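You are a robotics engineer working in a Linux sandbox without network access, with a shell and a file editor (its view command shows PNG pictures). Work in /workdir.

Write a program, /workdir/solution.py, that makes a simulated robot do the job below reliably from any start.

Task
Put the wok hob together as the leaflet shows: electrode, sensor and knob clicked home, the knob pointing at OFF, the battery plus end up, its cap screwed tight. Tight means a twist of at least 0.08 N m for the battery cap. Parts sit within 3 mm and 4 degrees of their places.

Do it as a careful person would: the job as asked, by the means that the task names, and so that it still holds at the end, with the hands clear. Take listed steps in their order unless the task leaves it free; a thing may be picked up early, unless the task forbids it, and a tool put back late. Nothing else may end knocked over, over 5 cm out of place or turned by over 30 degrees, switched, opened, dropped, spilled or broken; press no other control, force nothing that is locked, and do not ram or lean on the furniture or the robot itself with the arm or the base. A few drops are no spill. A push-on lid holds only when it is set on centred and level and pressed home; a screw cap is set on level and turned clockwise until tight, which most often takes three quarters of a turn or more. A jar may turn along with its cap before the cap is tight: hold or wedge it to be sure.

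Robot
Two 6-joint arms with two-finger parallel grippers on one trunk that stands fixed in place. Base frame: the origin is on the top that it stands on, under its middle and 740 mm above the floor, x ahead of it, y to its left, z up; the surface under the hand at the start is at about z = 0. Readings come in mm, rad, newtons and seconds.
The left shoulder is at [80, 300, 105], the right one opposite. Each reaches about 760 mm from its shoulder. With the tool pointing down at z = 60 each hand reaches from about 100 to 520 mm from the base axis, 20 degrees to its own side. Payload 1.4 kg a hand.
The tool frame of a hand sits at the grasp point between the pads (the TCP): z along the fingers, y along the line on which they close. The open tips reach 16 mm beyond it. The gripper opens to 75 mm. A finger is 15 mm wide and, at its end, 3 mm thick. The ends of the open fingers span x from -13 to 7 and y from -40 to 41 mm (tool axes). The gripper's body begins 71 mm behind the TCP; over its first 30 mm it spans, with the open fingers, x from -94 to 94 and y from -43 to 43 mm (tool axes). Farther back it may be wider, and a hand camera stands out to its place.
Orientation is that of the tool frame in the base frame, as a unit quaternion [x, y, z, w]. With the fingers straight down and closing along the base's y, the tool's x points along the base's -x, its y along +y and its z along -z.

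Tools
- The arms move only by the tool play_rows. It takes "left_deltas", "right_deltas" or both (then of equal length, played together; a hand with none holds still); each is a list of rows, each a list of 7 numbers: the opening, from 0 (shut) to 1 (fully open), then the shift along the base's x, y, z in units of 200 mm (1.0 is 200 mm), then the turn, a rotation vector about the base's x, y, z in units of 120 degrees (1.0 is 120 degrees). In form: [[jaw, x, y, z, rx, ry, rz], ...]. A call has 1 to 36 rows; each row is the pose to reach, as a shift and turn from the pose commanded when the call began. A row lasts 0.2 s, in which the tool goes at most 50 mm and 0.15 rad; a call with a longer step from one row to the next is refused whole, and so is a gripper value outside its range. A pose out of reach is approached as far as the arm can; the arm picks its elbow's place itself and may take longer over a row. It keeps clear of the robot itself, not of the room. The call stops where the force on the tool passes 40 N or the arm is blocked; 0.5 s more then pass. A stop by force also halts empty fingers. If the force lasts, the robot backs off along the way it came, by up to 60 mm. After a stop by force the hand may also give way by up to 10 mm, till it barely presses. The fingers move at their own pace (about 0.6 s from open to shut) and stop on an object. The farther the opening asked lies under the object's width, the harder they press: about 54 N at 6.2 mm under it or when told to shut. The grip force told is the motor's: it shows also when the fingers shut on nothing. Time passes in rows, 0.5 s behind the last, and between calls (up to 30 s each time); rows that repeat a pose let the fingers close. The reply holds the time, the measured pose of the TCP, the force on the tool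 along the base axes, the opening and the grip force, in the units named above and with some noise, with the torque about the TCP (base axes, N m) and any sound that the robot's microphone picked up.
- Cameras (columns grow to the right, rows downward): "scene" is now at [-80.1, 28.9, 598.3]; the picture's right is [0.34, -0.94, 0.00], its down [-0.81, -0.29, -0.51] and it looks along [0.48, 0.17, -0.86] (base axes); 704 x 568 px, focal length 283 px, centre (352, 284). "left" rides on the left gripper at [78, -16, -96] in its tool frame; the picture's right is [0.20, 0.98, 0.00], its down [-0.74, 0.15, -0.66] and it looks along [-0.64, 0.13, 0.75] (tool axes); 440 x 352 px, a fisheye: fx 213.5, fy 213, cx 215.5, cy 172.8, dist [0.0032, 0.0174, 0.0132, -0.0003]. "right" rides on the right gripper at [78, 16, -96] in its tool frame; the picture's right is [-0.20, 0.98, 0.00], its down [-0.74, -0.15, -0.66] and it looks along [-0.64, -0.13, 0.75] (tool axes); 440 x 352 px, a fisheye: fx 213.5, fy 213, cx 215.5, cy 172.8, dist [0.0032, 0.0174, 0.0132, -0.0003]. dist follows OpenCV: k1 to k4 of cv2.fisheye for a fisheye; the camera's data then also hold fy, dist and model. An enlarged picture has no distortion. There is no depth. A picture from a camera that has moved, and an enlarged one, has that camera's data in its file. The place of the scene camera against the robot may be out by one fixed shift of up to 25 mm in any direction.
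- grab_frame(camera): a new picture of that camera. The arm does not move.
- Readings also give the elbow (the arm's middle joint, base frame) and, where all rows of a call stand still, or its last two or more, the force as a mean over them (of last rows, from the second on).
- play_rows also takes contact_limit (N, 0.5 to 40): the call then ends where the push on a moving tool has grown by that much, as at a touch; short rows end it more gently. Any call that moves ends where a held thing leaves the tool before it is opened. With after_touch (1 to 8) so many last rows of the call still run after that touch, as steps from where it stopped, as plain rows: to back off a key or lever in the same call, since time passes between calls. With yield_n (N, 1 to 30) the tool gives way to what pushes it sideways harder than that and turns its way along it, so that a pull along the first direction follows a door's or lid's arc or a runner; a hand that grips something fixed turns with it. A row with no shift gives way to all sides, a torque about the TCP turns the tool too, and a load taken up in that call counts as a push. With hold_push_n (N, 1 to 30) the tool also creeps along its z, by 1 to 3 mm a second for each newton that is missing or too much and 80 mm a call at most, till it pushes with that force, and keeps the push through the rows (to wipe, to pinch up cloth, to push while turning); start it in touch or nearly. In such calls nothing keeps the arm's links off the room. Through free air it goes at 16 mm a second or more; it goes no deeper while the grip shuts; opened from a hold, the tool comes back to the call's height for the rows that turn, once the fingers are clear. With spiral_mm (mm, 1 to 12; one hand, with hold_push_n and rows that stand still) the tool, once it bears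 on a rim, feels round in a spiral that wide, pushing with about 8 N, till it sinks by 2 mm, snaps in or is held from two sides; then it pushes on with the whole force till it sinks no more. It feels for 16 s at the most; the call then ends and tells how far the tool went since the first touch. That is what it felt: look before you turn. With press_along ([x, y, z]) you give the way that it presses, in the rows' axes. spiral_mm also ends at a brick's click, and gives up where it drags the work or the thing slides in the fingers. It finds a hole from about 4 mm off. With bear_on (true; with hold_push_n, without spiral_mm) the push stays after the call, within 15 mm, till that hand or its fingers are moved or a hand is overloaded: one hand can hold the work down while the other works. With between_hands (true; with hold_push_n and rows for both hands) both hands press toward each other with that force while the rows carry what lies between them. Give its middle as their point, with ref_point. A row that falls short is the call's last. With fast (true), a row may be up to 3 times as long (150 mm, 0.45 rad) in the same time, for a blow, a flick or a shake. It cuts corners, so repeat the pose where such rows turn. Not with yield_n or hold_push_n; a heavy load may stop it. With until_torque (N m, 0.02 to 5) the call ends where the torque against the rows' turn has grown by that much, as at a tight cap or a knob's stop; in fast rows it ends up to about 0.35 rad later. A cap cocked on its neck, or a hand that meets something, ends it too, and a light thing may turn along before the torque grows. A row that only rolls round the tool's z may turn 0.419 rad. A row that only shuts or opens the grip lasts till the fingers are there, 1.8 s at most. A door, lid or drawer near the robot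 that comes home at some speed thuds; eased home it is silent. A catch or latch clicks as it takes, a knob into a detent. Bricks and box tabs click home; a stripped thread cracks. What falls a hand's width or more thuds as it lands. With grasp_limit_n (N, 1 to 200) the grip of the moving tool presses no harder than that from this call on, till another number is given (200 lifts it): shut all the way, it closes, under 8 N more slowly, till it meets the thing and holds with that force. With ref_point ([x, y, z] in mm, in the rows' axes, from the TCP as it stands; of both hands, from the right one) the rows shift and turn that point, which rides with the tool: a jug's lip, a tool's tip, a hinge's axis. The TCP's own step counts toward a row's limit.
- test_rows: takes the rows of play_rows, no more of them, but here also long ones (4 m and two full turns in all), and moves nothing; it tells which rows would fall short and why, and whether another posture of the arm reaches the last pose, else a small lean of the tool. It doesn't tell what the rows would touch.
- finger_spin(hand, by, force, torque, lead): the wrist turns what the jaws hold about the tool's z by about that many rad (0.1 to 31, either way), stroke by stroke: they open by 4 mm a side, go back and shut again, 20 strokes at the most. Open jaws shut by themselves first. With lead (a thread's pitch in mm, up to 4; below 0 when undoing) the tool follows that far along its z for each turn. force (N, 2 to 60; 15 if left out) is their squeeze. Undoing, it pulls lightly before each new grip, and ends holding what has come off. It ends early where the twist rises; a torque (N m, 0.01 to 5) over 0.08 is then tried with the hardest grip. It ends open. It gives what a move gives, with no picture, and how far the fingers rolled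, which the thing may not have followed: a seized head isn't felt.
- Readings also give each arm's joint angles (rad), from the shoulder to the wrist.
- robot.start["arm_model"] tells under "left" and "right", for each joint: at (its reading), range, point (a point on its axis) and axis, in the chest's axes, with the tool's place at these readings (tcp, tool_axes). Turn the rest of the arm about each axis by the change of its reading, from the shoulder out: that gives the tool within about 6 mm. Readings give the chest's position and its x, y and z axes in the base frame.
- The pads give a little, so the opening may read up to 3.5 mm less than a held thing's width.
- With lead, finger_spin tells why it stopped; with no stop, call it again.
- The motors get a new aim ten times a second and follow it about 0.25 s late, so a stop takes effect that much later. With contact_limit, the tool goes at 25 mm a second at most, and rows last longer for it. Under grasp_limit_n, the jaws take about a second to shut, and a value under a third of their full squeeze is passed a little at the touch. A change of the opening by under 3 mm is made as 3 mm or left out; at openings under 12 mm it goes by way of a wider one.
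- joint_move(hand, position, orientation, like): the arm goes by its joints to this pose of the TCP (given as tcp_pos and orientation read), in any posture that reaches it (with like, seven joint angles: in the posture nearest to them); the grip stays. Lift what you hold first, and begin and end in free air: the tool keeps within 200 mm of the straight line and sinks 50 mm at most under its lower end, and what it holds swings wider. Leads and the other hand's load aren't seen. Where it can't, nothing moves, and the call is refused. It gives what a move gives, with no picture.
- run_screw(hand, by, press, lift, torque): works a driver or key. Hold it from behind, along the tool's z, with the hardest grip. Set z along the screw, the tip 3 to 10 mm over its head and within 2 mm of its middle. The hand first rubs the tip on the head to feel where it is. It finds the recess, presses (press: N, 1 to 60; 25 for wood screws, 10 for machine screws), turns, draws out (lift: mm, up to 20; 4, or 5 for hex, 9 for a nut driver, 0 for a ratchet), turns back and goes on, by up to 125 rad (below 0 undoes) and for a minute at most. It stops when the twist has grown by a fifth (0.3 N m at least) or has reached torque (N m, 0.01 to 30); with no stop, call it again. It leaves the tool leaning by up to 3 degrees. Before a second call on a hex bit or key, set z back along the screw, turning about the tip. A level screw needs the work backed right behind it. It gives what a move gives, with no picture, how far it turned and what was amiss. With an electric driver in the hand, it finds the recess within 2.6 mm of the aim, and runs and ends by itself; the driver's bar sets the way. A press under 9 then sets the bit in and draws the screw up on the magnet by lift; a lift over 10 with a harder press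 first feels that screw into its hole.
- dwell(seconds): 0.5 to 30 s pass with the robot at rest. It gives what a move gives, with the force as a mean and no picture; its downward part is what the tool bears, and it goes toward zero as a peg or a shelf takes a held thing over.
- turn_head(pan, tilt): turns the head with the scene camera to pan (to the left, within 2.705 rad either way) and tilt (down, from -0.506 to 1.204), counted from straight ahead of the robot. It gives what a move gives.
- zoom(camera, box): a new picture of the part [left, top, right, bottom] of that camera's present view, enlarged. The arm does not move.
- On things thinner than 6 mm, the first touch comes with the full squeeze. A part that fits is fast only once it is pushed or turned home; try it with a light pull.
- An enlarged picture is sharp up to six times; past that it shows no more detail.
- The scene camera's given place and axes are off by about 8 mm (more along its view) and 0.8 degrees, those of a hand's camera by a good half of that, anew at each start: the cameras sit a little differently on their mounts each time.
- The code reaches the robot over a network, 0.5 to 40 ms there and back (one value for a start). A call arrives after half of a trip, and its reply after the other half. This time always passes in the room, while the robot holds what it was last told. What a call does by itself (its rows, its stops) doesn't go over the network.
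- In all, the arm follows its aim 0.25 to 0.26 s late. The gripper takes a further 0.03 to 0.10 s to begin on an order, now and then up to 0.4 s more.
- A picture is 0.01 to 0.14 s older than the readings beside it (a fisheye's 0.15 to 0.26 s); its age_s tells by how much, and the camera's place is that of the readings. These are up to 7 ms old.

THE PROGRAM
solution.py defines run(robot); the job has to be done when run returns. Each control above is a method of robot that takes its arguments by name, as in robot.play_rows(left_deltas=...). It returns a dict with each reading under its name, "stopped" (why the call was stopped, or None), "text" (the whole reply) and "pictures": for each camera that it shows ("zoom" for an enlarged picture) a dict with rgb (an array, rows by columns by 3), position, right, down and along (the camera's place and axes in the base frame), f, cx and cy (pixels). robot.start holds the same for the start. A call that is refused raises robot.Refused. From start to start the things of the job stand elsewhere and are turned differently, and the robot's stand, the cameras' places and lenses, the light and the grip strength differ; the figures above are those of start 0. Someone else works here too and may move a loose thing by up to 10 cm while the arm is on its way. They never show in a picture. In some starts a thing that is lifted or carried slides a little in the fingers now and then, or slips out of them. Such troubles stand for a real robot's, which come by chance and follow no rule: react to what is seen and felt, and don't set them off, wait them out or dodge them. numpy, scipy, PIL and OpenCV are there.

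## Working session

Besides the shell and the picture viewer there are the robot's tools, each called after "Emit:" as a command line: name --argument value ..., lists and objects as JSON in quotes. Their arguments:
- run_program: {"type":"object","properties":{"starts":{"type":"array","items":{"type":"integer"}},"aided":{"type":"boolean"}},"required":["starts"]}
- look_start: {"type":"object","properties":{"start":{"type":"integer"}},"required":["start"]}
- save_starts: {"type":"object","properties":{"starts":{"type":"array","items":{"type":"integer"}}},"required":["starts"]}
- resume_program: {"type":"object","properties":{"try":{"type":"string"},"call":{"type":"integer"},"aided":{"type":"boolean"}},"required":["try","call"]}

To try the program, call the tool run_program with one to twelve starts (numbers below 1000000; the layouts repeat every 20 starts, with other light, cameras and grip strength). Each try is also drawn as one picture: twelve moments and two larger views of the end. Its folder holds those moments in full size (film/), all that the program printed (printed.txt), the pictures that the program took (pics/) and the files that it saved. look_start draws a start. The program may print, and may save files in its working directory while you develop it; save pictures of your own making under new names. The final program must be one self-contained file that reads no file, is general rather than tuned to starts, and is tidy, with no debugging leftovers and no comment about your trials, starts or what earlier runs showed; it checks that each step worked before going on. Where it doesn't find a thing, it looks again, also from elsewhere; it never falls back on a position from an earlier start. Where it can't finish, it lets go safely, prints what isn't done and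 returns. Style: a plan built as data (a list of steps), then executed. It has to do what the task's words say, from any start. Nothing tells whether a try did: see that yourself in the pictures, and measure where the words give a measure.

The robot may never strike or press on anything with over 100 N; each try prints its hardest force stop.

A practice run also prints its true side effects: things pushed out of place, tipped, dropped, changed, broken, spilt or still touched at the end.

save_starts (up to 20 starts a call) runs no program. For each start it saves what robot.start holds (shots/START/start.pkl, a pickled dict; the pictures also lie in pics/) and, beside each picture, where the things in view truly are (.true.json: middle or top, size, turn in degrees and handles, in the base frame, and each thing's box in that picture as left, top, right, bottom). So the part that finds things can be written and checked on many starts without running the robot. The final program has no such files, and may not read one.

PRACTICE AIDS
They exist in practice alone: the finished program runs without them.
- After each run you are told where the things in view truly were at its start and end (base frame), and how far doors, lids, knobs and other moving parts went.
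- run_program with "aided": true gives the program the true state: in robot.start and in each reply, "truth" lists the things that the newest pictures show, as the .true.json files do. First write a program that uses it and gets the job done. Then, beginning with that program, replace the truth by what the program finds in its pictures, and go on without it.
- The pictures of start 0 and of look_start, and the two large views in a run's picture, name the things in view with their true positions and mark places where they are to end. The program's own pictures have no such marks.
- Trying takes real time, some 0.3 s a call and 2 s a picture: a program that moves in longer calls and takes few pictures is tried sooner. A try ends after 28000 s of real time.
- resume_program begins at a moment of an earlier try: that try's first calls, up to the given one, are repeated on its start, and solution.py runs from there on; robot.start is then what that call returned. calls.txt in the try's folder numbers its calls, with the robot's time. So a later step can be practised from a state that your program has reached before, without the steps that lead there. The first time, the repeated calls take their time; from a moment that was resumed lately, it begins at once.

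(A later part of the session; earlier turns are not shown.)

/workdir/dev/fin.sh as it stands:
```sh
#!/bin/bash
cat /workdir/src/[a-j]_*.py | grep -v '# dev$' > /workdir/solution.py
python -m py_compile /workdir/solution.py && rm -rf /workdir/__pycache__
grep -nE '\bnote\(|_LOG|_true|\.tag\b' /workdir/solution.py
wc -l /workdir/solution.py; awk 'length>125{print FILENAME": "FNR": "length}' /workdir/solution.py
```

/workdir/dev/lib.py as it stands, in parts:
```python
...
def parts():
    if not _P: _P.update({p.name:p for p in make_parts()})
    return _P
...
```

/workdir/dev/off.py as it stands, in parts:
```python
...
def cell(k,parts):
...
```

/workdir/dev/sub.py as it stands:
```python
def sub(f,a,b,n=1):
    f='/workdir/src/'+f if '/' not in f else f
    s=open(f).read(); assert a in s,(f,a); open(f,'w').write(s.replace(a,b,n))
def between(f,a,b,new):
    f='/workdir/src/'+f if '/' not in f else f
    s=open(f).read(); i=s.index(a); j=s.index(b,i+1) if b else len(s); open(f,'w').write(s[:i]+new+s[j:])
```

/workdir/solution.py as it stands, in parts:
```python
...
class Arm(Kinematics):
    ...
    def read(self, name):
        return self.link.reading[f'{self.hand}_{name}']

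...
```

```bash
cd /workdir/runs; sed -n 440,472p 024_start64/notes.txt | grep -v "\] true" | cut -c1-190; echo; sed -n 30,50p 024_start69/notes.txt | grep -v "\] true"| cut -c1-190; echo; sed -n 305,331p 024_start70/notes.txt | grep -v "\] true"| cut -c1-190; grep -l "heard: pop" 024_*/notes.txt; grep -B12 -A22 "heard: pop" -h 024_*/notes.txt | grep -v "\] true"| cut -c1-170
```

```text
[1041s c710 v239] settle 3 [0.03 0.12 0.21] [ 0.02 -0.11 -0.04]
[1044s c713 v242] measure battery [239, 240, 241] 0.90 [133.   6.  63.] [135.   13.   69.4] x [-0.21 -0.55 -0.02] [ 0.04 -0.04 -0.  ] cam [ 0.53 -0.29 -0.39]
[1051s c720 v242] settle 6 [-0.28  0.2  -0.15] [0.06 0.17 0.09]
[1052s c721 v242]   h 40.65 40.46 [ 0.35 -0.43] [-0.12  0.01  0.11] [1.1, -0.6, 1.0]
[1053s c722 v242]   h 39.15 39.76 [ 0.38 -0.15] [-0.06  0.01  0.09] [-0.1, 2.8, -1.4]
[1054s c723 v242]   h 37.65 38.33 [ 0.53 -0.68] [-0.18 -0.09  0.  ] [-0.5, -0.1, 1.7]
[1057s c724 v242]   h 36.15 38.29 [-0.88 -0.16] [-0.01  0.04 -0.15] [-1.0, -0.5, 1.5]
[1059s c725 v242]   h 34.65 37.29 [-1.52 -0.08] [ 0.    0.35 -0.23] [-0.2, -1.7, 2.7]
[1061s c726 v242]   h 33.15 35.71 [-1.21  0.2 ] [-0.02  0.42 -0.25] [2.0, -1.0, 0.9]
[1063s c727 v242]   h 30.15 31.93 [-1.09  0.07] [-0.09  0.43 -0.3 ] [1.1, -0.5, 1.7]
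[1066s c728 v242]   h 27.15 29.40 [-1.34 -0.8 ] [-0.22  0.53 -0.49] [-0.1, 1.2, -2.7]
[1068s c729 v242]   h 24.15 26.60 [-1.01  0.07] [-0.22  0.56 -0.24] [0.0, -0.5, 1.0]
[1070s c730 v242]   h 21.15 23.92 [-1.18  0.49] [-0.12  0.56 -0.21] [3.2, -1.7, 1.8]
[1072s c731 v242]   h 18.15 21.59 [-0.97  0.14] [-0.21  0.53 -0.22] [1.0, 0.3, 1.3]
[1074s c732 v242]   h 15.15 18.80 [-1.35 -0.04] [-0.07  0.45 -0.25] [0.0, -0.7, 0.3]
[1077s c733 v242]   h 12.15 15.35 [-1.14 -0.09] [ 0.06  0.5  -0.29] [1.1, -1.3, 1.0]
[1079s c734 v242]   h 9.15 13.14 [-0.68  0.48] [ 0.17  0.6  -0.18] [2.2, 0.0, 1.5]
[1081s c735 v242]   h 6.15 11.07 [-0.98  0.55] [ 0.21  0.61 -0.29] [1.9, 0.2, 1.6]
[1083s c736 v242]   h 3.15 8.51 [-1.03  0.41] [ 0.22  0.51 -0.05] [0.7, -2.2, 1.3]
[1086s c737 v242]   F 2 [ 1.02 -0.77  8.3  -0.36 -0.46  0.03] [1.5, -0.3, -0.4] [0.02, -0.15, 0.0]
[1089s c738 v242]   F 4 [ 0.43 -1.45  7.49 -0.63 -0.23  0.27] [3.0, 1.0, 0.5] [0.05, -0.21, 0.01]
[1093s c739 v242]   F 6 [ 0.19 -1.88  5.22 -0.56  0.11  0.42] [3.3, -1.2, 1.3] [0.09, -0.23, 0.02]
[1096s c740 v242]   F 8 [-0.07 -1.96  5.14 -0.67  0.1   0.4 ] [4.5, -0.1, 5.2] [0.09, -0.09, -0.01]
[1107s c746 v242] settle 1 [ 3.67 -0.43  1.43] [-0.03 -1.35  0.36]
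[1111s c749 v245] measure battery [242, 243, 244] 0.65 [72.  4. 29.] [107.   9.  38.] x [ 2.59  0.47 -3.56] [-0.74 -0.51  0.17] cam [ 0.99 -0.34 -0.3 ]
[1113s c749 v245] measure battery [242, 243, 244] 0.29 [37. 21. 12.] [159.  21.  56.] x [-2.3   0.14 -1.14] [-0.29 -0.05  0.01] cam [ 0.96 -0.29 -0.33]
[1115s c749 v245] measure battery [242, 243, 244] 0.81 [98.  2. 30.] [107.   6.  39.] x [-0.89 -0.08  0.43] [ 0.07 -0.64 -0.  ] cam [ 0.98 -0.31 -0.29]
[1115s c749 v245] PUT battery [2.11 0.37 0.64 0.  ] None
[1115s c749 v245] STATE
[1118s c750 v246] HOB 0.95 [-0.05 -0.04  0.   -0.   -0.    0.02]
[1121s c752 v248] battery cost 1.69 [('L', 23, 14, 0.9, '')]

[136s c66 v46] found electrode 2 0.70 [-206.45 -188.1     6.63] 87.05 true None
[136s c66 v46] STATE
[142s c67 v47] HOB 0.99 [ 0.03  0.01  0.   -0.   -0.   -0.  ]
[166s c69 v49] electrode cost 14.07 [('L', -82, 12.4, 0.8, [-125.0, 182.0, 18.0]), ('L', 75, 12.4, 0.9, '')]
[174s c72 v51] measure electrode [49, 50] 0.88 [149.   0.] [160.6   0. ] x [-0.4  -0.54  0.14] [-2.12 -1.98 -0.96] cam [ 0.45 -0.35  0.39]
[178s c79 v51] settle 6 [-0.28  0.47 -1.38] [0.19 0.02 0.05]
[179s c80 v51] settle 0 [ 0.03 -0.21 -0.47] [-0.06 -0.02  0.09]
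[180s c81 v51] grip 11.00 55.80 [0.1, -1.5, 0.6]
[184s c84 v53] measure electrode [51, 52] 0.48 [69.  0.] [137.   0.] x [-0.25 -0.58  0.53] [0.02 0.02 0.17] cam [ 0.37 -0.02  0.39]
[184s c84 v53] measure electrode [51, 52] 0.49 [71.  0.] [137.   0.] x [-0.6  -0.46  0.29] [7.19 6.8  0.21] cam [ 0.28 -0.01  0.24]
[184s c84 v53] measure electrode [51, 52] 0.42 [54.  0.] [120.   0.] x [-0.   -1.05 -0.15] [2.16 1.75 1.3 ] cam [ 0.36  0.07 -0.04]
[184s c84 v53] measure electrode [51, 52] 0.28 [29.  0.] [96.8  0. ] x [ 0.75 -1.11 -0.08] [ 0.36 -0.08 -0.63] cam [ 0.3   0.1  -0.24]
[184s c84 v53] measure electrode [51, 52] 0.31 [32.  0.] [94.6  0. ] x [ 0.9  -1.07  0.49] [-5.4  -4.84 -0.54] cam [ 0.36  0.03 -0.02]
[184s c84 v53] measure electrode [51, 52] 0.36 [50.  0.] [131.8   0. ] x [-0.21 -0.61  2.09] [-4.65 -5.37 -3.87] cam [ 0.61 -0.12  0.85]
[184s c84 v53] measure electrode [51, 52] 0.36 [41.  0.] [105.2   0. ] x [0.22 0.08 0.79] [-0.67 -1.22  2.5 ] cam [0.12 0.19 0.25]
[185s c84 v53] measure electrode [51, 52] 0.39 [54.  0.] [130.8   0. ] x [-0.98 -0.38  0.93] [ 3.96  1.7  -3.67] cam [ 0.43 -0.03  0.62]
[185s c84 v53] measure electrode [51, 52] 0.43 [57.  0.] [126.   0.] x [ 1.77 -1.14  1.05] [-5.24 -5.65  1.16] cam [ 0.33 -0.01 -0.11]
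[189s c86 v53] settle 0 [-0.07 -0.44  0.66] [-0.11 -0.02  0.03]
[194s c90 v53] settle 2 [-0.19  0.48 -0.14] [ 0.19 -0.02 -0.07]
[195s c91 v53]   h 17.82 18.58 [ 0.88 -0.15] [-0.05 -0.    0.11] [0.8, -4.4, 2.3]

[750s c481 v170] squeeze right 42 -0.08 [ 0.07  0.39 -0.01 -0.17  0.81  0.16]
[751s c481 v170] crown cover cost 13.77 [('L', 49, 42, 3.5, [-200.0, -225.0, 0.0]), ('L', 30, 42, 1.1, '')]
[765s c485 v172] measure crown cover [170, 171] 0.71 [96. 20.] [114.6  40. ] x [-0.16  0.01  0.02] [-0.11  0.02  0.  ] cam [ 1.72  0.59 -0.08]
[765s c485 v172] measure crown cover [170, 171] 0.71 [96. 20.] [114.6  40. ] x [1.93 0.09 0.01] [-0.13  0.04  0.  ] cam [ 1.47  0.84 -0.24]
[766s c485 v172] measure crown cover [170, 171] 0.50 [63. 20.] [112.6  45. ] x [-0.01 -0.02  0.05] [0.02 0.01 0.  ] cam [ 1.7   0.65 -0.09]
[769s c488 v172] settle 2 [-0.13  0.53 -1.1 ] [ 0.31 -0.01  0.01]
[770s c490 v174] measure crown cover [172, 173] 0.69 [102.  10.] [126.2  27. ] x [ 0.01 -0.12  0.04] [-0.2   0.07  0.  ] cam [ 2.44 -0.58 -1.13]
[771s c490 v174] measure crown cover [172, 173] 0.66 [103.   5.] [126.8  28. ] x [-0.83  0.46 -0.24] [-0.38  0.07  0.  ] cam [ 1.23  0.41 -1.29]
[772s c490 v174] measure crown cover [172, 173] 0.06 [6. 4.] [121.4  30. ] x [-0.26 -2.82 -0.27] [-0.91  0.07  0.01] cam [-0.59  0.57 -1.91]
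[772s c490 v174] measure crown cover [172, 173] 0.27 [35.  6.] [116.8  27. ] x [ 0.31  0.13 -1.27] [10.05 -0.18 -0.03] cam [ 2.52  0.11 -1.57]
[775s c494 v174] settle 3 [ 0.41  0.15 -1.54] [ 0.06 -0.06  0.01]
[780s c503 v174] settle 8 [ 0.82  0.03 -1.03] [-0.14  0.06 -0.08]
[781s c504 v174] grip 40.70 53.70 [-1.3, 2.6, 0.0]
[785s c507 v176] measure crown cover [174, 175] 0.20 [23.  4.] [112.6  14. ] x [-0.31  5.15  2.39] [ 2.29 -5.69 -0.82] cam [1.5  0.36 1.29]
[786s c507 v176] measure crown cover [174, 175] 0.20 [24.  4.] [106.2  26. ] x [-1.12  0.65  1.46] [-3.05 -1.02  0.99] cam [1.38 0.8  0.43]
[787s c507 v176] measure crown cover [174, 175] 0.22 [25.  4.] [109.6  12. ] x [0.12 5.72 2.96] [-5.21 -0.79  1.06] cam [1.86 0.18 1.38]
[787s c507 v176] measure crown cover [174, 175] 0.25 [23.  6.] [85. 23.] x [-0.87  1.6   2.72] [-3.01 -1.68  1.55] cam [1.38 0.66 0.96]
[788s c507 v176] measure crown cover [174, 175] 0.33 [37.  7.] [105.2  21.8] x [-0.15  2.26  2.44] [ 6.73 -5.33 -3.85] cam [2.14 1.13 0.65]
[789s c507 v176] measure crown cover [174, 175] 0.15 [17.  6.] [116.6  26. ] x [-2.05 -1.86  0.14] [-3.17 -0.28  0.8 ] cam [ 0.97 -0.72 -0.62]
[790s c507 v176] measure crown cover [174, 175] 0.25 [26.  4.] [102.6  10. ] x [-1.6   1.01  1.68] [-4.53 -0.8   1.36] cam [ 0.44 -0.7   0.56]
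[790s c507 v176] measure crown cover [174, 175] 0.16 [17.  0.] [96.4  0. ] x [-1.45  1.26  1.01] [ 0.09 -2.63 -0.61] cam [ 1.23 -0.65  0.06]
[791s c507 v176] measure crown cover [174, 175] 0.32 [30. 10.] [88.2 29. ] x [-0.72  1.08  1.1 ] [-0.18 -2.67  1.05] cam [-0.09 -1.01  0.44]
[791s c507 v176] measure crown cover [174, 175] 0.26 [24. 12.] [100.  30.] x [-0.2  -0.16 -0.02] [ 0.12 -2.41  0.86] cam [ 3.09 -0.67 -1.42]
[791s c507 v176] measure crown cover [174, 175] 0.26 [32.  6.] [114.4  24.8] x [-1.29  0.27  1.21] [ 2.89 -4.01 -2.45] cam [1.   0.28 0.27]
[792s c507 v176] measure crown cover [174, 175] 0.17 [10. 18.] [119.  33.] x [-0.55 -0.98  0.35] [-5.68  0.43  1.37] cam [ 2.07 -1.19 -1.18]
024_start68/notes.txt
[436s c255 v104]   F 2 [ 0.38 -0.26  1.55 -0.25 -0.06 -0.45] [-5.4, -1.0, 0.8] [0.02, -0.04, -0.05]
[439s c256 v104]   F 4 [ 0.38 -0.09  1.72 -0.29 -0.31 -0.24] [-1.8, 0.3, 3.8] [-0.02, -0.02, -0.04]
[442s c257 v104]   F 6 [ 0.54 -0.04  1.75 -0.   -0.23 -0.33] [1.0, 0.2, 6.0] [-0.04, 0.11, -0.07]
[446s c258 v104]   F 8 [ 0.68  0.08  1.79 -0.13 -0.41 -0.11] [-1.6, -1.0, 7.0] [0.06, 0.04, -0.01]
[448s c259 v104]   F 9 [ 0.99 -0.35  1.95 -0.12 -0.23 -0.27] [0.1, -0.1, 7.7] [0.02, 0.01, -0.05]
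[451s c260 v104]   F 12 [ 0.29  0.12  2.12 -0.2  -0.08 -0.16] [-0.1, -0.5, 11.9] [0.1, 0.06, 0.01]
[454s c261 v104]   F 15 [-0.54 -0.1   2.04 -0.28  0.08 -0.07] [-1.4, -0.2, 14.5] [0.07, 0.05, -0.04]
[457s c262 v104]   F 18 [-0.67 -0.17  2.3  -0.25  0.22 -0.08] [-0.4, -0.2, 18.3] [0.12, 0.02, -0.07]
[460s c263 v104]   F 21 [-1.27 -0.57  1.91 -0.36  0.25  0.07] [-0.7, -0.4, 19.8] [0.25, 0.04, 0.0]
[463s c264 v104]   F 24 [-2.56 -0.85 -1.56 -0.56  0.71  0.16] [0.1, 1.0, 22.2] [0.22, 0.08, -0.01]
[467s c265 v104]   F 27 [-2.61 -0.7  -3.02 -0.44  0.69  0.09] [0.7, 0.6, 26.1] [0.24, 0.09, -0.03]
[476s c266 v104]    > play_rows None ['heard: snap']
[479s c267 v104]    > play_rows None ['heard: pop']
[482s c270 v104] settle 0 [-0.96 -0.51  0.49] [-0.1   0.08 -0.09]
[484s c273 v107] measure sensor [104, 105, 106] 0.65 [59. 34. 37.] [113.6  39.4  37.8] x [-0.04  0.13  0.21] [-0.4   0.17 -0.  ] cam [-1.33 -0.87 -1.32]
[485s c273 v107] measure sensor [104, 105, 106] 0.60 [56. 24. 24.] [102.   32.4  32. ] x [2.31 0.69 2.45] [ 0.09 -0.56  0.02] cam [-1.24 -0.97 -1.25]
[485s c273 v107] measure sensor [104, 105, 106] 0.85 [125.  40.  18.] [127.   41.   38.8] x [ 0.51  0.27 -2.98] [ 0.12 -0.03 -0.  ] cam [-1.2  -2.28 -1.18]
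[485s c273 v107] PUT sensor [0.16 1.33 0.12 0.  ] None
[485s c273 v107] STATE
[486s c274 v108] HOB 0.98 [ 0.06 -0.01  0.   -0.   -0.   -0.  ]
[489s c276 v110] sensor cost 0.63 [('L', 23, 6, 0.0, '')]
[496s c281 v113] measure sensor [110, 111, 112] 0.90 [129.  52.  36.] [142.   52.4  38.4] x [-0.19  0.06  0.12] [-0.17  0.27  0.  ] cam [ 1.29  0.49 -0.43]
[498s c284 v113] settle 2 [-0.28  0.07 -0.03] [ 0.05 -0.07 -0.03]
[503s c292 v113] settle 7 [-0.13  0.61  0.16] [0.02 0.18 0.2 ]
[505s c293 v113] grip 4.50 56.30 [0.8, -0.5, 0.4]
[510s c294 v113]   F 9 [ 0.04  1.01  1.81  0.35 -0.34  0.09] [0.2, -0.2, 9.5] [0.08, -0.09, 0.04]
[513s c295 v113]    > play_rows None ['heard: snap']
[513s c295 v113]   F 12 [ 0.18  1.3   1.09  0.38 -0.4  -0.04] [0.3, 0.2, 11.0] [0.03, -0.07, -0.04]
[520s c300 v113] settle 0 [ 1.18 -0.68  0.96] [ 0.   -0.08 -0.01]
[522s c303 v116] measure sensor [113, 114, 115] 0.85 [121.  49.  28.] [136.6  51.2  36. ] x [-0.17  0.11  0.42] [ 0.21 -0.03 -0.  ] cam [ 0.79 -0.33  0.32]
[522s c303 v116] PUT sensor [0.2  0.42 0.21 0.  ] None
[522s c303 v116] STATE
[523s c304 v117] HOB 0.95 [ 0.04 -0.02  0.   -0.   -0.   -0.  ]
[526s c306 v119] burner head cost 1.37 [('L', 30, 32, 0.7, '')]
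```

```bash
cd /workdir/dev; python - <<'EOF'
from sub import *
between('i_work.py','        """Whether the part is home. A loose one','        return (part.T is not None and (part.fast','''        """Whether the part is home. One that can be taken again is worth another try if it is only just near enough."""
        part = cell.parts[self.part]
        aside = min(1.6 + 0.25 * part.attempts, 2.8) + self.drop
        limits = (2.6, 2.2, 5, 3) if self.fixing else (aside, 2 + self.drop / 4, 3 + self.drop, 3)
''')
EOF
./fin.sh; python - <<'EOF'
import ast,re,collections
s=open('/workdir/solution.py').read(); t=ast.parse(s)
words=collections.Counter(re.findall(r'[A-Za-z_]\w*',s))
defs=set()
for n in ast.walk(t):
    if isinstance(n,(ast.FunctionDef,ast.ClassDef)): defs.add(n.name)
    if isinstance(n,ast.Name) and isinstance(n.ctx,ast.Store): defs.add(n.id)
    if isinstance(n,ast.Attribute) and isinstance(n.ctx,ast.Store): defs.add(n.attr)
    if isinstance(n,ast.alias): defs.add(n.asname or n.name)
loads=collections.Counter()
for n in ast.walk(t):
    if isinstance(n,ast.Name) and isinstance(n.ctx,ast.Load): loads[n.id]+=1
    if isinstance(n,ast.Attribute) and isinstance(n.ctx,ast.Load): loads[n.attr]+=1
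print('never loaded',[d for d in defs if not loads[d]])
for f in ast.walk(t):
    if isinstance(f,ast.FunctionDef):
        st={n.id for n in ast.walk(f) if isinstance(n,ast.Name) and isinstance(n.ctx,ast.Store)}|{a.arg for a in f.args.args}
        ld={n.id for n in ast.walk(f) if isinstance(n,ast.Name) and isinstance(n.ctx,ast.Load)}
        u=st-ld-{'_','self'}
        if u: print(f.name,u)
EOF
cat ../src/a_geom.py | head -60
```

```text
2306 /workdir/solution.py
/workdir/solution.py: 297: 128
/workdir/solution.py: 298: 130
/workdir/solution.py: 823: 126
/workdir/solution.py: 1472: 128
/workdir/solution.py: 1477: 129
/workdir/solution.py: 1593: 128
/workdir/solution.py: 1844: 128
never loaded ['click', 'screw', '_', '__post_init__']
__init__ {'y'}
"""Assembles the wok hob: finds each part with the cameras, carries it to its seat and checks it there."""
import itertools
import re
from contextlib import suppress
from dataclasses import dataclass, field, replace

import cv2
import numpy as np
from scipy.linalg import block_diag
from scipy.spatial import ConvexHull
from scipy.spatial.transform import Rotation

# ---------------------------------------------------------------- poses (mm, rad)

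DEG = np.pi / 180
X, Y, Z = np.eye(3)
norm = np.linalg.norm


def unit(v):
    v = np.asarray(v, float)
    return v / (norm(v, axis=-1, keepdims=True) + 1e-12)


def rot(vector):
    return cv2.Rodrigues(np.asarray(vector, float))[0]


def rotvec(R):
    v = np.array([R[2, 1] - R[1, 2], R[0, 2] - R[2, 0], R[1, 0] - R[0, 1]]) / 2
    s, c = norm(v), (R[0, 0] + R[1, 1] + R[2, 2] - 1) / 2
    if c < -0.99:
        return Rotation.from_matrix(R).as_rotvec()
    return v if s < 1e-9 else v * np.arctan2(s, c) / s


def pose(R=None, p=(0, 0, 0)):
    T = np.eye(4)
    if R is not None:
        T[:3, :3] = R
    T[:3, 3] = p
    return T


def inv(T):
    return pose(T[:3, :3].T, -T[:3, :3].T @ T[:3, 3])


def apply(T, points):
    return np.asarray(points, float) @ T[:3, :3].T + T[:3, 3]


def nudge(v):
    """The pose made of the shift v[:3] and the turn v[3:]."""
    return pose(rot(v[3:6]), v[:3])


def moved(T, shift=(0, 0, 0), turn=(0, 0, 0)):
    """T shifted along, and turned in place about, the outer frame's axes."""
    return pose(rot(turn) @ T[:3, :3], T[:3, 3] + shift)
```

```bash
cd /workdir; grep -v '# dev$' src/e_cell.py
```

```text
# ---------------------------------------------------------------- the work cell: moving about and looking

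class Link:
    """Passes calls to the robot and keeps its latest readings."""

    def __init__(self, robot):
        self.robot, self.reading, self.heard = robot, robot.start, []

    def call(self, name, **arguments):
        try:
            reply = getattr(self.robot, name)(**arguments)
        except self.robot.Refused as refusal:
            raise Trouble(f'{name} was refused: {refusal}') from None
        if 'left_tcp_pos' in reply:
            self.reading = reply
        self.heard += re.findall('snap|click|pop', ' '.join(re.findall('heard.*', reply['text'])))
        return reply


PARKED = np.array([-0.25, -0.6, 1.75, 0.6, np.pi / 2, 0])
POSTURE_NOISE = np.diag(np.repeat([0.35, 0.08 * DEG], 3) ** 2)


class Router:
    """Finds an arm's way through free air to a goal, as corners in joint angles. Away from its ends it has to widen."""

    def __init__(self, cell, arm, goal, opening):
        self.cell, self.arm, self.opening, self.ends = cell, arm, opening, np.array([arm.q, goal])
        self.points = arm.hand_points(opening, False)
        if arm.load is not None:
            self.points = np.vstack([self.points, apply(arm.load.in_hand, arm.load.points)])
        self.end_room, self.end_places = self.room(self.ends), self.places(self.ends)

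    def room(self, q):
        return np.minimum(*self.cell.room(self.arm, q, self.points, opening=self.opening))

    def places(self, q):
        return place(self.arm.frames(q)[6], self.points[::20])

    def clear(self, way, widening, at_ends=np.inf):
        for a, b in zip(way, way[1:]):
            q = np.linspace(a, b, int(np.abs(b - a) @ [550, 550, 450, 250, 200, 130] / 25) + 2)
            away = norm(self.places(q)[:, None] - self.end_places, axis=-1).min(-1)
            needed = (np.minimum(self.end_room, at_ends) - 3 + widening * away).min(1)
            if not (self.room(q) > np.minimum(needed, 22)).all():
                return False
        return True

    @staticmethod
    def length(way):
        return sum(np.abs(b - a) @ [1.3, 1.3, 1.1, 1, 1, 0.8] for a, b in zip(way, way[1:]))

    def above(self, q, widening):
        """The ways, of one corner or none, on which the hand can rise from the posture q."""
        arm, T = self.arm, self.arm.frames(q)[6]
        outward = unit((T[:3, 3] - apply(arm.base(), arm.foot)) * [1, 1, 0])
        found = [arm.joints(moved(T, Z * up + outward * out, np.cross(outward, Z) * lean * DEG)) for up, out, lean in (
            (40, 0, 0), (40, 0, 10), (50, -40, 0), (60, 40, 15), (90, 0, 0), (90, 0, 20), (160, 0, 10), (160, 0, 35))]
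        return [[]] + [[r] for r in found if arm.slack(r) > 0.02 and self.clear([q, r], widening)]

    def plain(self, widening):
        """The straight way, or else the shortest one that goes up, over and down."""
        start, goal = self.ends
        if self.clear(self.ends, widening):
            return [goal]
        pairs = list(itertools.product(self.above(start, widening), self.above(goal, widening)))
        half = (start + goal) / 2
        middles = [[np.array([half[0], lift, elbow, 1.0, np.pi / 2, half[5]])]
                   for lift, elbow in ((0.0, 1.4), (-0.4, 1.8), (-0.2, 1.3))]
        middles += [[np.array([q[0], -0.2, 1.4, 1.0, np.pi / 2, q[5]]) for q in self.ends]]
        for group in ([[]], middles):
            for way in sorted(([start, *a, *m, *b, goal] for a, b in pairs for m in group), key=self.length)[:50]:
                if self.clear(way, widening):
                    return way[1:]
        return None

    def explore(self, *margins):
        """A way found by growing trees of random steps from both ends till they see each other."""
        random, trees = np.random.default_rng(len(self.cell.setbacks)), [[[q]] for q in self.ends]
        anchors = np.array([*self.ends, *([q[0], -0.2, 1.3, 0.9, np.pi / 2, q[5]] for q in self.ends)])
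        for side in (0, 1) * 300:
            aim = random.dirichlet([0.4] * 4) @ anchors + random.normal(0, 0.25, 6)
            twig = min(trees[side], key=lambda way: self.length([way[-1], aim]))
            q = twig[-1] + unit(aim - twig[-1]) * random.uniform(0.05, 0.5)
            if self.arm.slack(q) > 0.02 and self.clear([twig[-1], q], *margins):
                trees[side].append(twig + [q])
                out, back = (min(tree, key=lambda way: self.length([way[-1], q])) for tree in trees)
                if self.clear([out[-1], back[-1]], *margins):
                    return self.shortened(out + back[::-1], margins)
        return None

    def shortened(self, way, margins):
        if len(way) == 1:
            return []
        farthest = next((i for i in range(len(way) - 1, 1, -1) if self.clear([way[0], way[i]], *margins)), 1)
        return [way[farthest]] + self.shortened(way[farthest:], margins)


class Cell:
    """The two arms, the three cameras and what stands between them."""

    def __init__(self, robot):
        self.link = Link(robot)
        self.arms = {hand: Arm(self.link, hand, robot.start) for hand in ('left', 'right')}
        self.lenses = {name: View(picture, name) for name, picture in robot.start['pictures'].items()}
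        self.parts = {part.name: part for part in make_parts()}
        self.wood = {name: np.zeros((0, 3)) for name in self.lenses}
        self.hob = WORLD
        self.setbacks = []      # tool poses at which something went wrong

    def other(self, arm):
        return next(a for a in self.arms.values() if a is not arm)

    def fixtures(self):
        return [(BOARD, WORLD), (HOB, self.hob)]

    def pieces(self, but=()):
        return [(p.solids, p.T) for p in self.parts.values() if p.T is not None and p not in but]

    def things(self, but=()):
        return self.fixtures() + self.pieces(but)

    def feet(self):
        """What the robot stands on: the arms' plates and the foot of the head's mast."""
        return [([box((-38, 38), (-102, 102), (0, 20), 'black', pose(p=arm.foot)), tube(0, 62, 0, 20, 'black', (20, 0))],
                 arm.base()) for arm in self.arms.values()]

    def setbacks_near(self, tools):
        return sum(norm((tools - bad)[:, :3] * [35, 35, 35, 1], axis=(1, 2)) < 25 for bad in self.setbacks)

    @property
    def middle_line(self):
        return self.arms['left'].base()[1, 3]

    # ------------------------------------------------------------ free moves

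    def room(self, arm, q, points, things=None, enough=30.0, opening=FULL_OPENING, other=None):
        """The free room at the postures q: from the arm and points of its hand to the things, and to the robot itself."""
        frames = arm.frames(q)
        balls, hand = arm.balls(frames), place(frames[6], points)
        things = things or self.things([arm.load]) + [(KEEP_CLEAR, WORLD)]
        outer, radii = balls[:, 3:], arm.radii[3:]
        to_things = np.minimum(np.minimum(distance(things, hand, enough), hand[..., 2]).min(1),
                               (np.minimum(distance(things, outer, enough + 50), outer[..., 2]) - radii).min(1))
        other, posture = self.other(arm), other
        theirs = other.frames(other.q if posture is None else posture)
        mast = apply(arm.base(), np.linspace((20, 0, 20), (-120, 0, 560), 12))
        fixed = np.vstack([other.balls(theirs), mast, apply(theirs[6], other.hand_points(other.opening, False)[::4])])
        sizes = np.r_[other.radii + 6, [50] * len(mast), [15] * (len(fixed) - len(mast) - len(other.radii))] + 12

        def apart(a, a_size, b, b_size):
            square = (a * a).sum(-1)[..., :, None] + (b * b).sum(-1)[..., None, :] - 2 * a @ np.swapaxes(b, -1, -2)
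            return (np.sqrt(np.abs(square)) - np.reshape(a_size, (-1, 1)) - b_size).min((-1, -2))

        points = arm.hand_points(opening, False)
        padding = np.where(points[:, 0] < 10, np.clip(8 - points[:, 2] / 5, 0, 24), 4)
        to_robot = [apart(place(frames[6], points), 0, fixed, sizes), apart(outer, radii, fixed, sizes)]
        for frames in (frames, arm.chain(q)):
            balls = arm.balls(frames)
            to_robot += [apart(place(frames[6], points), padding, balls[:, :9], arm.radii[:9]),
                         apart(place(frames[6], points), 0, balls[:, 9:13], arm.radii[9:13]),
                         apart(balls[:, 15:], arm.radii[15:] + 20, balls[:, :7], arm.radii[:7])]
        return to_things, np.min(to_robot, 0)

    def route(self, arm, goal, opening):
        """Corners of a clear way to the joint angles goal, or None."""
        router = Router(self, arm, goal, opening)
        return router.plain(0.15) or router.plain(0.03) or router.explore(0.05, 13) or router.explore(0.02, 7)

    def travel(self, arm, goal, opening=None):
        """Takes the arm through free air to the joint angles goal."""
        way = self.route(arm, goal, max(arm.opening, opening or 0))
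        if way is None:
            raise Trouble(f'the {arm.hand} arm has no clear way')
        if opening is not None:
            arm.jaw = opening
        arm.reset()
        arm.follow([q + arm.give(q) for q in way], pace=1.0 if arm.load is None else 0.8, rest=2)

    def park(self, arm):
        for _ in range(3):
            if np.abs(arm.q - PARKED).max() < 0.1:
                return
            if self.route(arm, PARKED, arm.opening):
                break
            arm.steer(raised(arm.tool, 25))
        self.travel(arm, PARKED)

    # ------------------------------------------------------------ pictures

    def camera_pose(self, camera):
        return self.lenses[camera].T if camera == 'scene' else self.arms[camera].tool @ self.arms[camera].mount()

    def camera_doubt(self, camera):
        if camera == 'scene':
            return POSTURE_NOISE / 4
        arm = self.arms[camera]
        J = arm.camera_slopes(arm.q)[1]
        return 4 * (J @ arm.spread @ J.T + POSTURE_NOISE)

    def look(self, camera, points=None, margin=0.0):
        """A picture, enlarged around the points and margin mm more if any are given. None if they are out of view."""
        lens = self.lenses[camera]
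        lens.T = self.camera_pose(camera)
        if points is None:
            picture = self.link.call('grab_frame', camera=camera)['pictures'][camera]
        else:
            points = np.reshape(points, (-1, 3))
            pixels = lens.pixels(points)
            if not lens.shows(pixels).any():
                return None
            low, high = np.maximum(pixels.min(0), 0), np.minimum(pixels.max(0), lens.size)
            shape = lens.size / lens.size[0] if camera == 'scene' else np.ones(2)
            extra = 2 * margin * lens.focal[0] / norm(points.mean(0) - lens.T[:3, 3])
            widest = lens.size[0] if camera == 'scene' else 250
            size = shape * np.clip(((high - low + extra) / shape).max(), lens.size[0] / 6, widest)
            low = np.clip((low + high - size) / 2, 0, lens.size - size)
            picture = self.link.call('zoom', camera=camera, box=np.r_[low, low + size].tolist())['pictures']['zoom']
        view = View(picture, camera)
        view.T, view.trim = lens.T, self.arms[camera].trim if camera in self.arms else np.eye(4)
        view.robot = [thing for arm in self.arms.values() for thing in arm.bulk()]
        return view

    def sample_wood(self, views):
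        """Notes the colour of the board, against which a camera's other colours are judged."""
        for view in views:
            pixels = grid((0, 0), view.size, (30, 30)).reshape(-1, 2)
            on_board = cast(self.fixtures() + view.robot, view.T[:3, 3], view.rays(pixels))[1] == 0
            colours = sample(view.smooth, pixels[None])[0][on_board & view.shows(pixels)]
            self.wood[view.camera] = np.vstack([self.wood[view.camera], colours])

    def landmarks(self, views, T, solids=HOB + BOARD):
        """Sights of the hob for views of one camera whose pose is T, nudged by the first six unknowns."""
        def blockers(view):
            return lambda x: [(s, inv(T @ nudge(x)) @ P) for s, P in self.pieces()] + [
                (s, inv(view.T) @ P) for s, P in view.robot]

        return [Sight(view, solids, lambda x: inv(T @ nudge(x)), blockers(view)) for view in views]

    def find_camera(self, views, doubt):
        """Fits the pose of a camera to the hob in its views, searching as widely as the doubt asks."""
        T, wide = views[0].T, views[0]
        start = np.zeros(6)
        off = np.sqrt(np.trace(doubt[3:, 3:]) + np.trace(doubt[:3, :3]) / norm(T[:3, 3] - 72 * Z) ** 2)
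        if off * wide.focal[0] > 4:
            tries = []
            for roll in (0, -3 * DEG, 3 * DEG) if off > 2 * DEG else (0,):
                sight, = self.landmarks([wide], T @ pose(rot(Z * roll)))
                trace = Trace(wide, HOB, sight.place(start), sight.blockers(start))
                if len(trace.at) < 30:
                    continue
                middle = trace.at.mean(0)
                for shift in trace.slides(min(2.5 * off, 0.25) * wide.focal[0], 2):
                    turn = T[:3, :3].T @ swing(wide.rays(middle + shift), wide.rays(middle)) + Z * roll
                    tries.append(fit_edges(self.landmarks([wide], T), doubt, np.r_[0, 0, 0, turn], (14, 8, 4)))
            if tries:
                start = max(tries, key=lambda fit: fit.share).x
        return fit_edges(self.landmarks(views, T), doubt, start, (8, 4, 3))

    def take_bearings(self, arm, views):
        """Learns the arm's errors from views of the hob that its camera has just taken."""
        q, doubt = arm.q, self.camera_doubt(arm.hand)
        fit = self.find_camera(views, doubt)
        if fit.share < 0.6 or sum(fit.counts) < 80:
            return False
        known = np.linalg.inv(fit.spread)
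        alone = np.linalg.inv(known - 0.999 * np.linalg.inv(doubt))
        arm.fixes.append((q, views[0].T @ nudge(alone @ known @ fit.x), np.linalg.inv(alone + POSTURE_NOISE)))
        arm.learn()
        for view in views:
            view.T = view.T @ nudge(fit.x)
        self.sample_wood(views)
        return True

    # ------------------------------------------------------------ getting to know the place

    def raise_arms(self):
        """Lifts both hands from where they start and swings them out of the head camera's view."""
        for arm in self.arms.values():
            up = arm.ideal_joints(moved(arm.aim, (-10, 0, 150), -32 * DEG * Y))
            arm.follow([up, PARKED])

    def find_hob(self):
        """Finds the hob with the head camera, which fixes the world frame and that camera's true pose in it."""
        for pan in (0.15, 0.6, -0.35):
            self.link.call('turn_head', pan=pan, tilt=1.0)
            view = self.lenses['scene'] = View(self.link.call('grab_frame', camera='scene')['pictures']['scene'], 'scene')
            view.robot, tries = [], []
            doubt = np.diag(np.repeat([25, 1.5 * DEG], 3) ** 2)
            for y, yaw in itertools.product(range(-150, 400, 130), (0, -8 * DEG, 8 * DEG)):
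                hob = pose(rot(Z * yaw), (370, y, 0))
                trace = Trace(view, HOB, inv(view.told) @ hob, spacing=3)
                if len(trace.at) > 50:
                    at = view.pixels(apply(hob, 72 * Z)) + trace.slides(0.11 * view.focal[0])[0]
                    hob[:2, 3] = view.on_level(at, 72)[:2]
                    T = inv(hob) @ view.told
                    fit = fit_edges(self.landmarks([view], T, HOB), doubt, reaches=(10, 6, 3, 3))
                    tries.append((fit.share, T @ nudge(fit.x)))
            for _, view.T in sorted(tries, key=lambda t: -t[0])[:3]:
                views = [self.look('scene', HOB[0].corners, 15)]
                if views[0] is None:
                    continue
                views[0].robot = []
                fit = self.find_camera(views, doubt / 9)
                if fit.share < 0.75:
                    continue
                view.T = views[0].T = view.T @ nudge(fit.x)
                stand = view.T @ inv(view.told)
                R = rot(Z * heading(stand[:3, 0]))
                for arm in self.arms.values():
                    arm.stand = pose(R, (view.T[:3, 3] - R @ view.told[:3, 3]) * [1, 1, 0])
                views += [self.look('scene', [(x, y, 0) for x in (-170, 170) for y in ys])
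                          for ys in ((100, 420), (-420, -100))]
                fit = fit_edges(self.landmarks([v for v in views if v], view.T), doubt / 25, reaches=(6, 4, 3))
                view.T = view.T @ nudge(fit.x)
                self.sample_wood(v for v in views if v)
                return
        raise Trouble('the hob is not in sight')

    def viewpoints(self, arm, target, distances, heights, lowest):
        """Joint angles at which the hand's camera sees the target above its fingertips, with the hand in free air."""
        poses = []
        for far, height, side, roll in itertools.product(distances, heights, range(0, 360, 20), range(0, 360, 30)):
            R = rot(Z * side * DEG) @ rot(Y * (90 + height) * DEG) @ rot(Z * roll * DEG)
            poses.append(pose(R @ rot(-20 * DEG * X), target - far * R[:, 2]))
        q = arm.joints(np.array(poses) @ inv(arm.mount()))
        q = q[arm.slack(q) > 0.1]
        frames, points = arm.frames(q), arm.hand_points(FULL_OPENING, False)
        free = np.minimum(*self.room(arm, q, points, enough=45)) > 40
        return q[free & (place(frames[6], points)[..., 2].min(1) > lowest) & (frames[6][:, 2, 2] < -0.3)]

    def calibrate(self, arm):
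        """Shows the hob to the hand's camera from the postures that tell most about the arm's errors."""
        options = self.viewpoints(arm, np.array([0, 0, 72.0]), (230, 290, 360), (30, 45, 60, 75), 150)
        noise = 4 * POSTURE_NOISE
        for _ in range(20):
            poses, J = arm.camera_slopes(options)
            gain = np.linalg.slogdet(J @ arm.spread @ np.swapaxes(J, 1, 2) + noise)[1]
            if not arm.fixes:
                gain = poses[:, 2, 3] / 30
            best = np.argmax(gain - 0.8 * norm(options - arm.q, axis=1))
            q, options = options[best], np.delete(options, best, 0)
            if self.route(arm, q, FULL_OPENING) is None:
                continue
            self.travel(arm, q)
            views = [self.look(arm.hand), self.look(arm.hand, HOB[0].corners)]
            self.take_bearings(arm, [v for v in views if v])
            if len(arm.fixes) >= 7:
                return
        raise Trouble(f'the {arm.hand} camera does not make out the hob')
```

```bash
cd /workdir; sed -n '297,298p;823p;1472p;1477p;1593p;1844p' solution.py; echo; grep -n '#' solution.py | cut -c1-170; echo; grep -n "print(" solution.py; grep -niE "start [0-9]|trial|earlier|debug|tmp|open\(|pickle" solution.py
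```

```text
        rounded_box((-16.5, 16.5), (-5.55, 5.55), (8, 26.7), 'black', 2.15), box((0, 15.15), (-2.6, 2.6), (22, 26.95), 'white')]
CAP = [Lathe([(11.2, 0), (14.4, 0), (15.1, 0.7), (15.1, 21.8), (11.2, 21.8)], 'black'), tube(0, 15, 21.8, 25.1, 'black', bevel=1)]
            if max(norm(miss[:2]) / within[0], abs(miss[2]) / within[1], norm(miss[3:]) / DEG / max(within[0], 1)) < leniency:
        shadow = np.mean([np.isin(cast([(part.solids, T @ spin @ pose(p=-part.middle))], 2000 * Z, rays.reshape(-1, 3))[1], own)
        return [4 * p + 2 for p in peaks(score, int(4 + part.reach / 3))[:int(2 + 110 / part.reach)] if score[p[1], p[0]] > 0.15]
    urge = (hidden * np.where(points[:, 0] < -130, 1, 0.3) + 0.01) * (1 + 5 * sum(norm(points - p, axis=1) < 130 for p in near))
            sure &= stops[here].confirm(hand, hold, onward[k]) & stops[there].confirm(hand, hold, costs[here] + part.hold_costs)

13:# ---------------------------------------------------------------- poses (mm, rad)
87:# ---------------------------------------------------------------- solids
248:# ---------------------------------------------------------------- the hob, its parts and the gripper
249:# The world frame is the hob's: on the table under the middle of the case, x toward its back, y to the left.
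303:# A finger's cross-sections along the tool's z: z, span in x, span in y from the pad outward.
310:PAD = np.array([-0.5, 0, 10.0])     # the middle of a fingertip's pad in the tool's frame
318:# ---------------------------------------------------------------- pictures and edge fitting
508:    scale: float = 1.0      # pixels for each unit of the reach of a search
515:    borne: np.ndarray       # for each sight, how many of the expected outline points the picture bears out
551:# ---------------------------------------------------------------- arms
689:    # Balls that cover the links: link, first centre, last centre, number, radius.
694:    STIFFNESS = np.array([80, 80, 80, 10, 10, 10])      # of the motors, N m a radian
836:# ---------------------------------------------------------------- the work cell: moving about and looking
944:        self.setbacks = []      # tool poses at which something went wrong
970:    # ------------------------------------------------------------ free moves
1024:    # ------------------------------------------------------------ pictures
1110:    # ------------------------------------------------------------ getting to know the place
1188:# ---------------------------------------------------------------- the parts and the ways to hold them
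1243:    rests: tuple = (0, 90, 180)     # the tilts, in degrees, at which it may be put down
1244:    symmetry: int = 24              # in how many turns about its axis it looks alike; 24 stands for round
1247:    reversible: bool = False        # alike either way up
1248:    pivot: float = None             # the height about which it can be turned over and still show much the same outline
1254:    fast: bool = False              # clicked home or screwed tight
1331:# ---------------------------------------------------------------- measuring parts
1421:# ---------------------------------------------------------------- searching for parts
1423:# Ranges of lightness, redness and blueness, as logarithms against the colour of the board's wood.
1535:        favour = 0.06 * sunk + 0.05 * (T[2, 2] < -0.99) - 0.003 * lean     # for poses that plainer ones can mimic
1683:# ---------------------------------------------------------------- choosing arm, hold and stopovers
1685:LIFT = 30.0         # how far over a thing the hand arrives and leaves
1832:        # onward[k]: the cost of finishing from each hold with at most k stopovers; hence[k]: the same from each stop.
1899:# ---------------------------------------------------------------- taking a part and putting it in
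1901:TIGHT = 0.25    # N m: well over what the cap needs, so that the joints' friction can't pass for it
1908:    place: tuple            # the seat's x and y on the hob
1909:    height: float           # of the part's foot when it is home
1910:    depth: float            # how far it slides from its first touch till it is home
1911:    rise: float             # how far over its seat it is brought in
1912:    into: str = None        # the loose part, if any, into which it fits closely
1913:    fixing: str = None      # 'click' or 'screw', if it doesn't simply rest there
1914:    drop: float = 0.0       # how much of its way it goes after the fingers have let go
1957:        self.origin = None      # the tool's pose where the part was taken, as long as the hand alone bears the part
1989:    # ------------------------------------------------------------ taking hold
2040:    # ------------------------------------------------------------ carrying
2095:    # ------------------------------------------------------------ seating
2205:    # ------------------------------------------------------------ letting go
2245:# ---------------------------------------------------------------- the plan

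2293:            print(f'{step.part}: {trouble}')
2301:        print(trouble)
2306:    print('Not done: ' + ', '.join(left) if left else 'The hob is assembled.')
```

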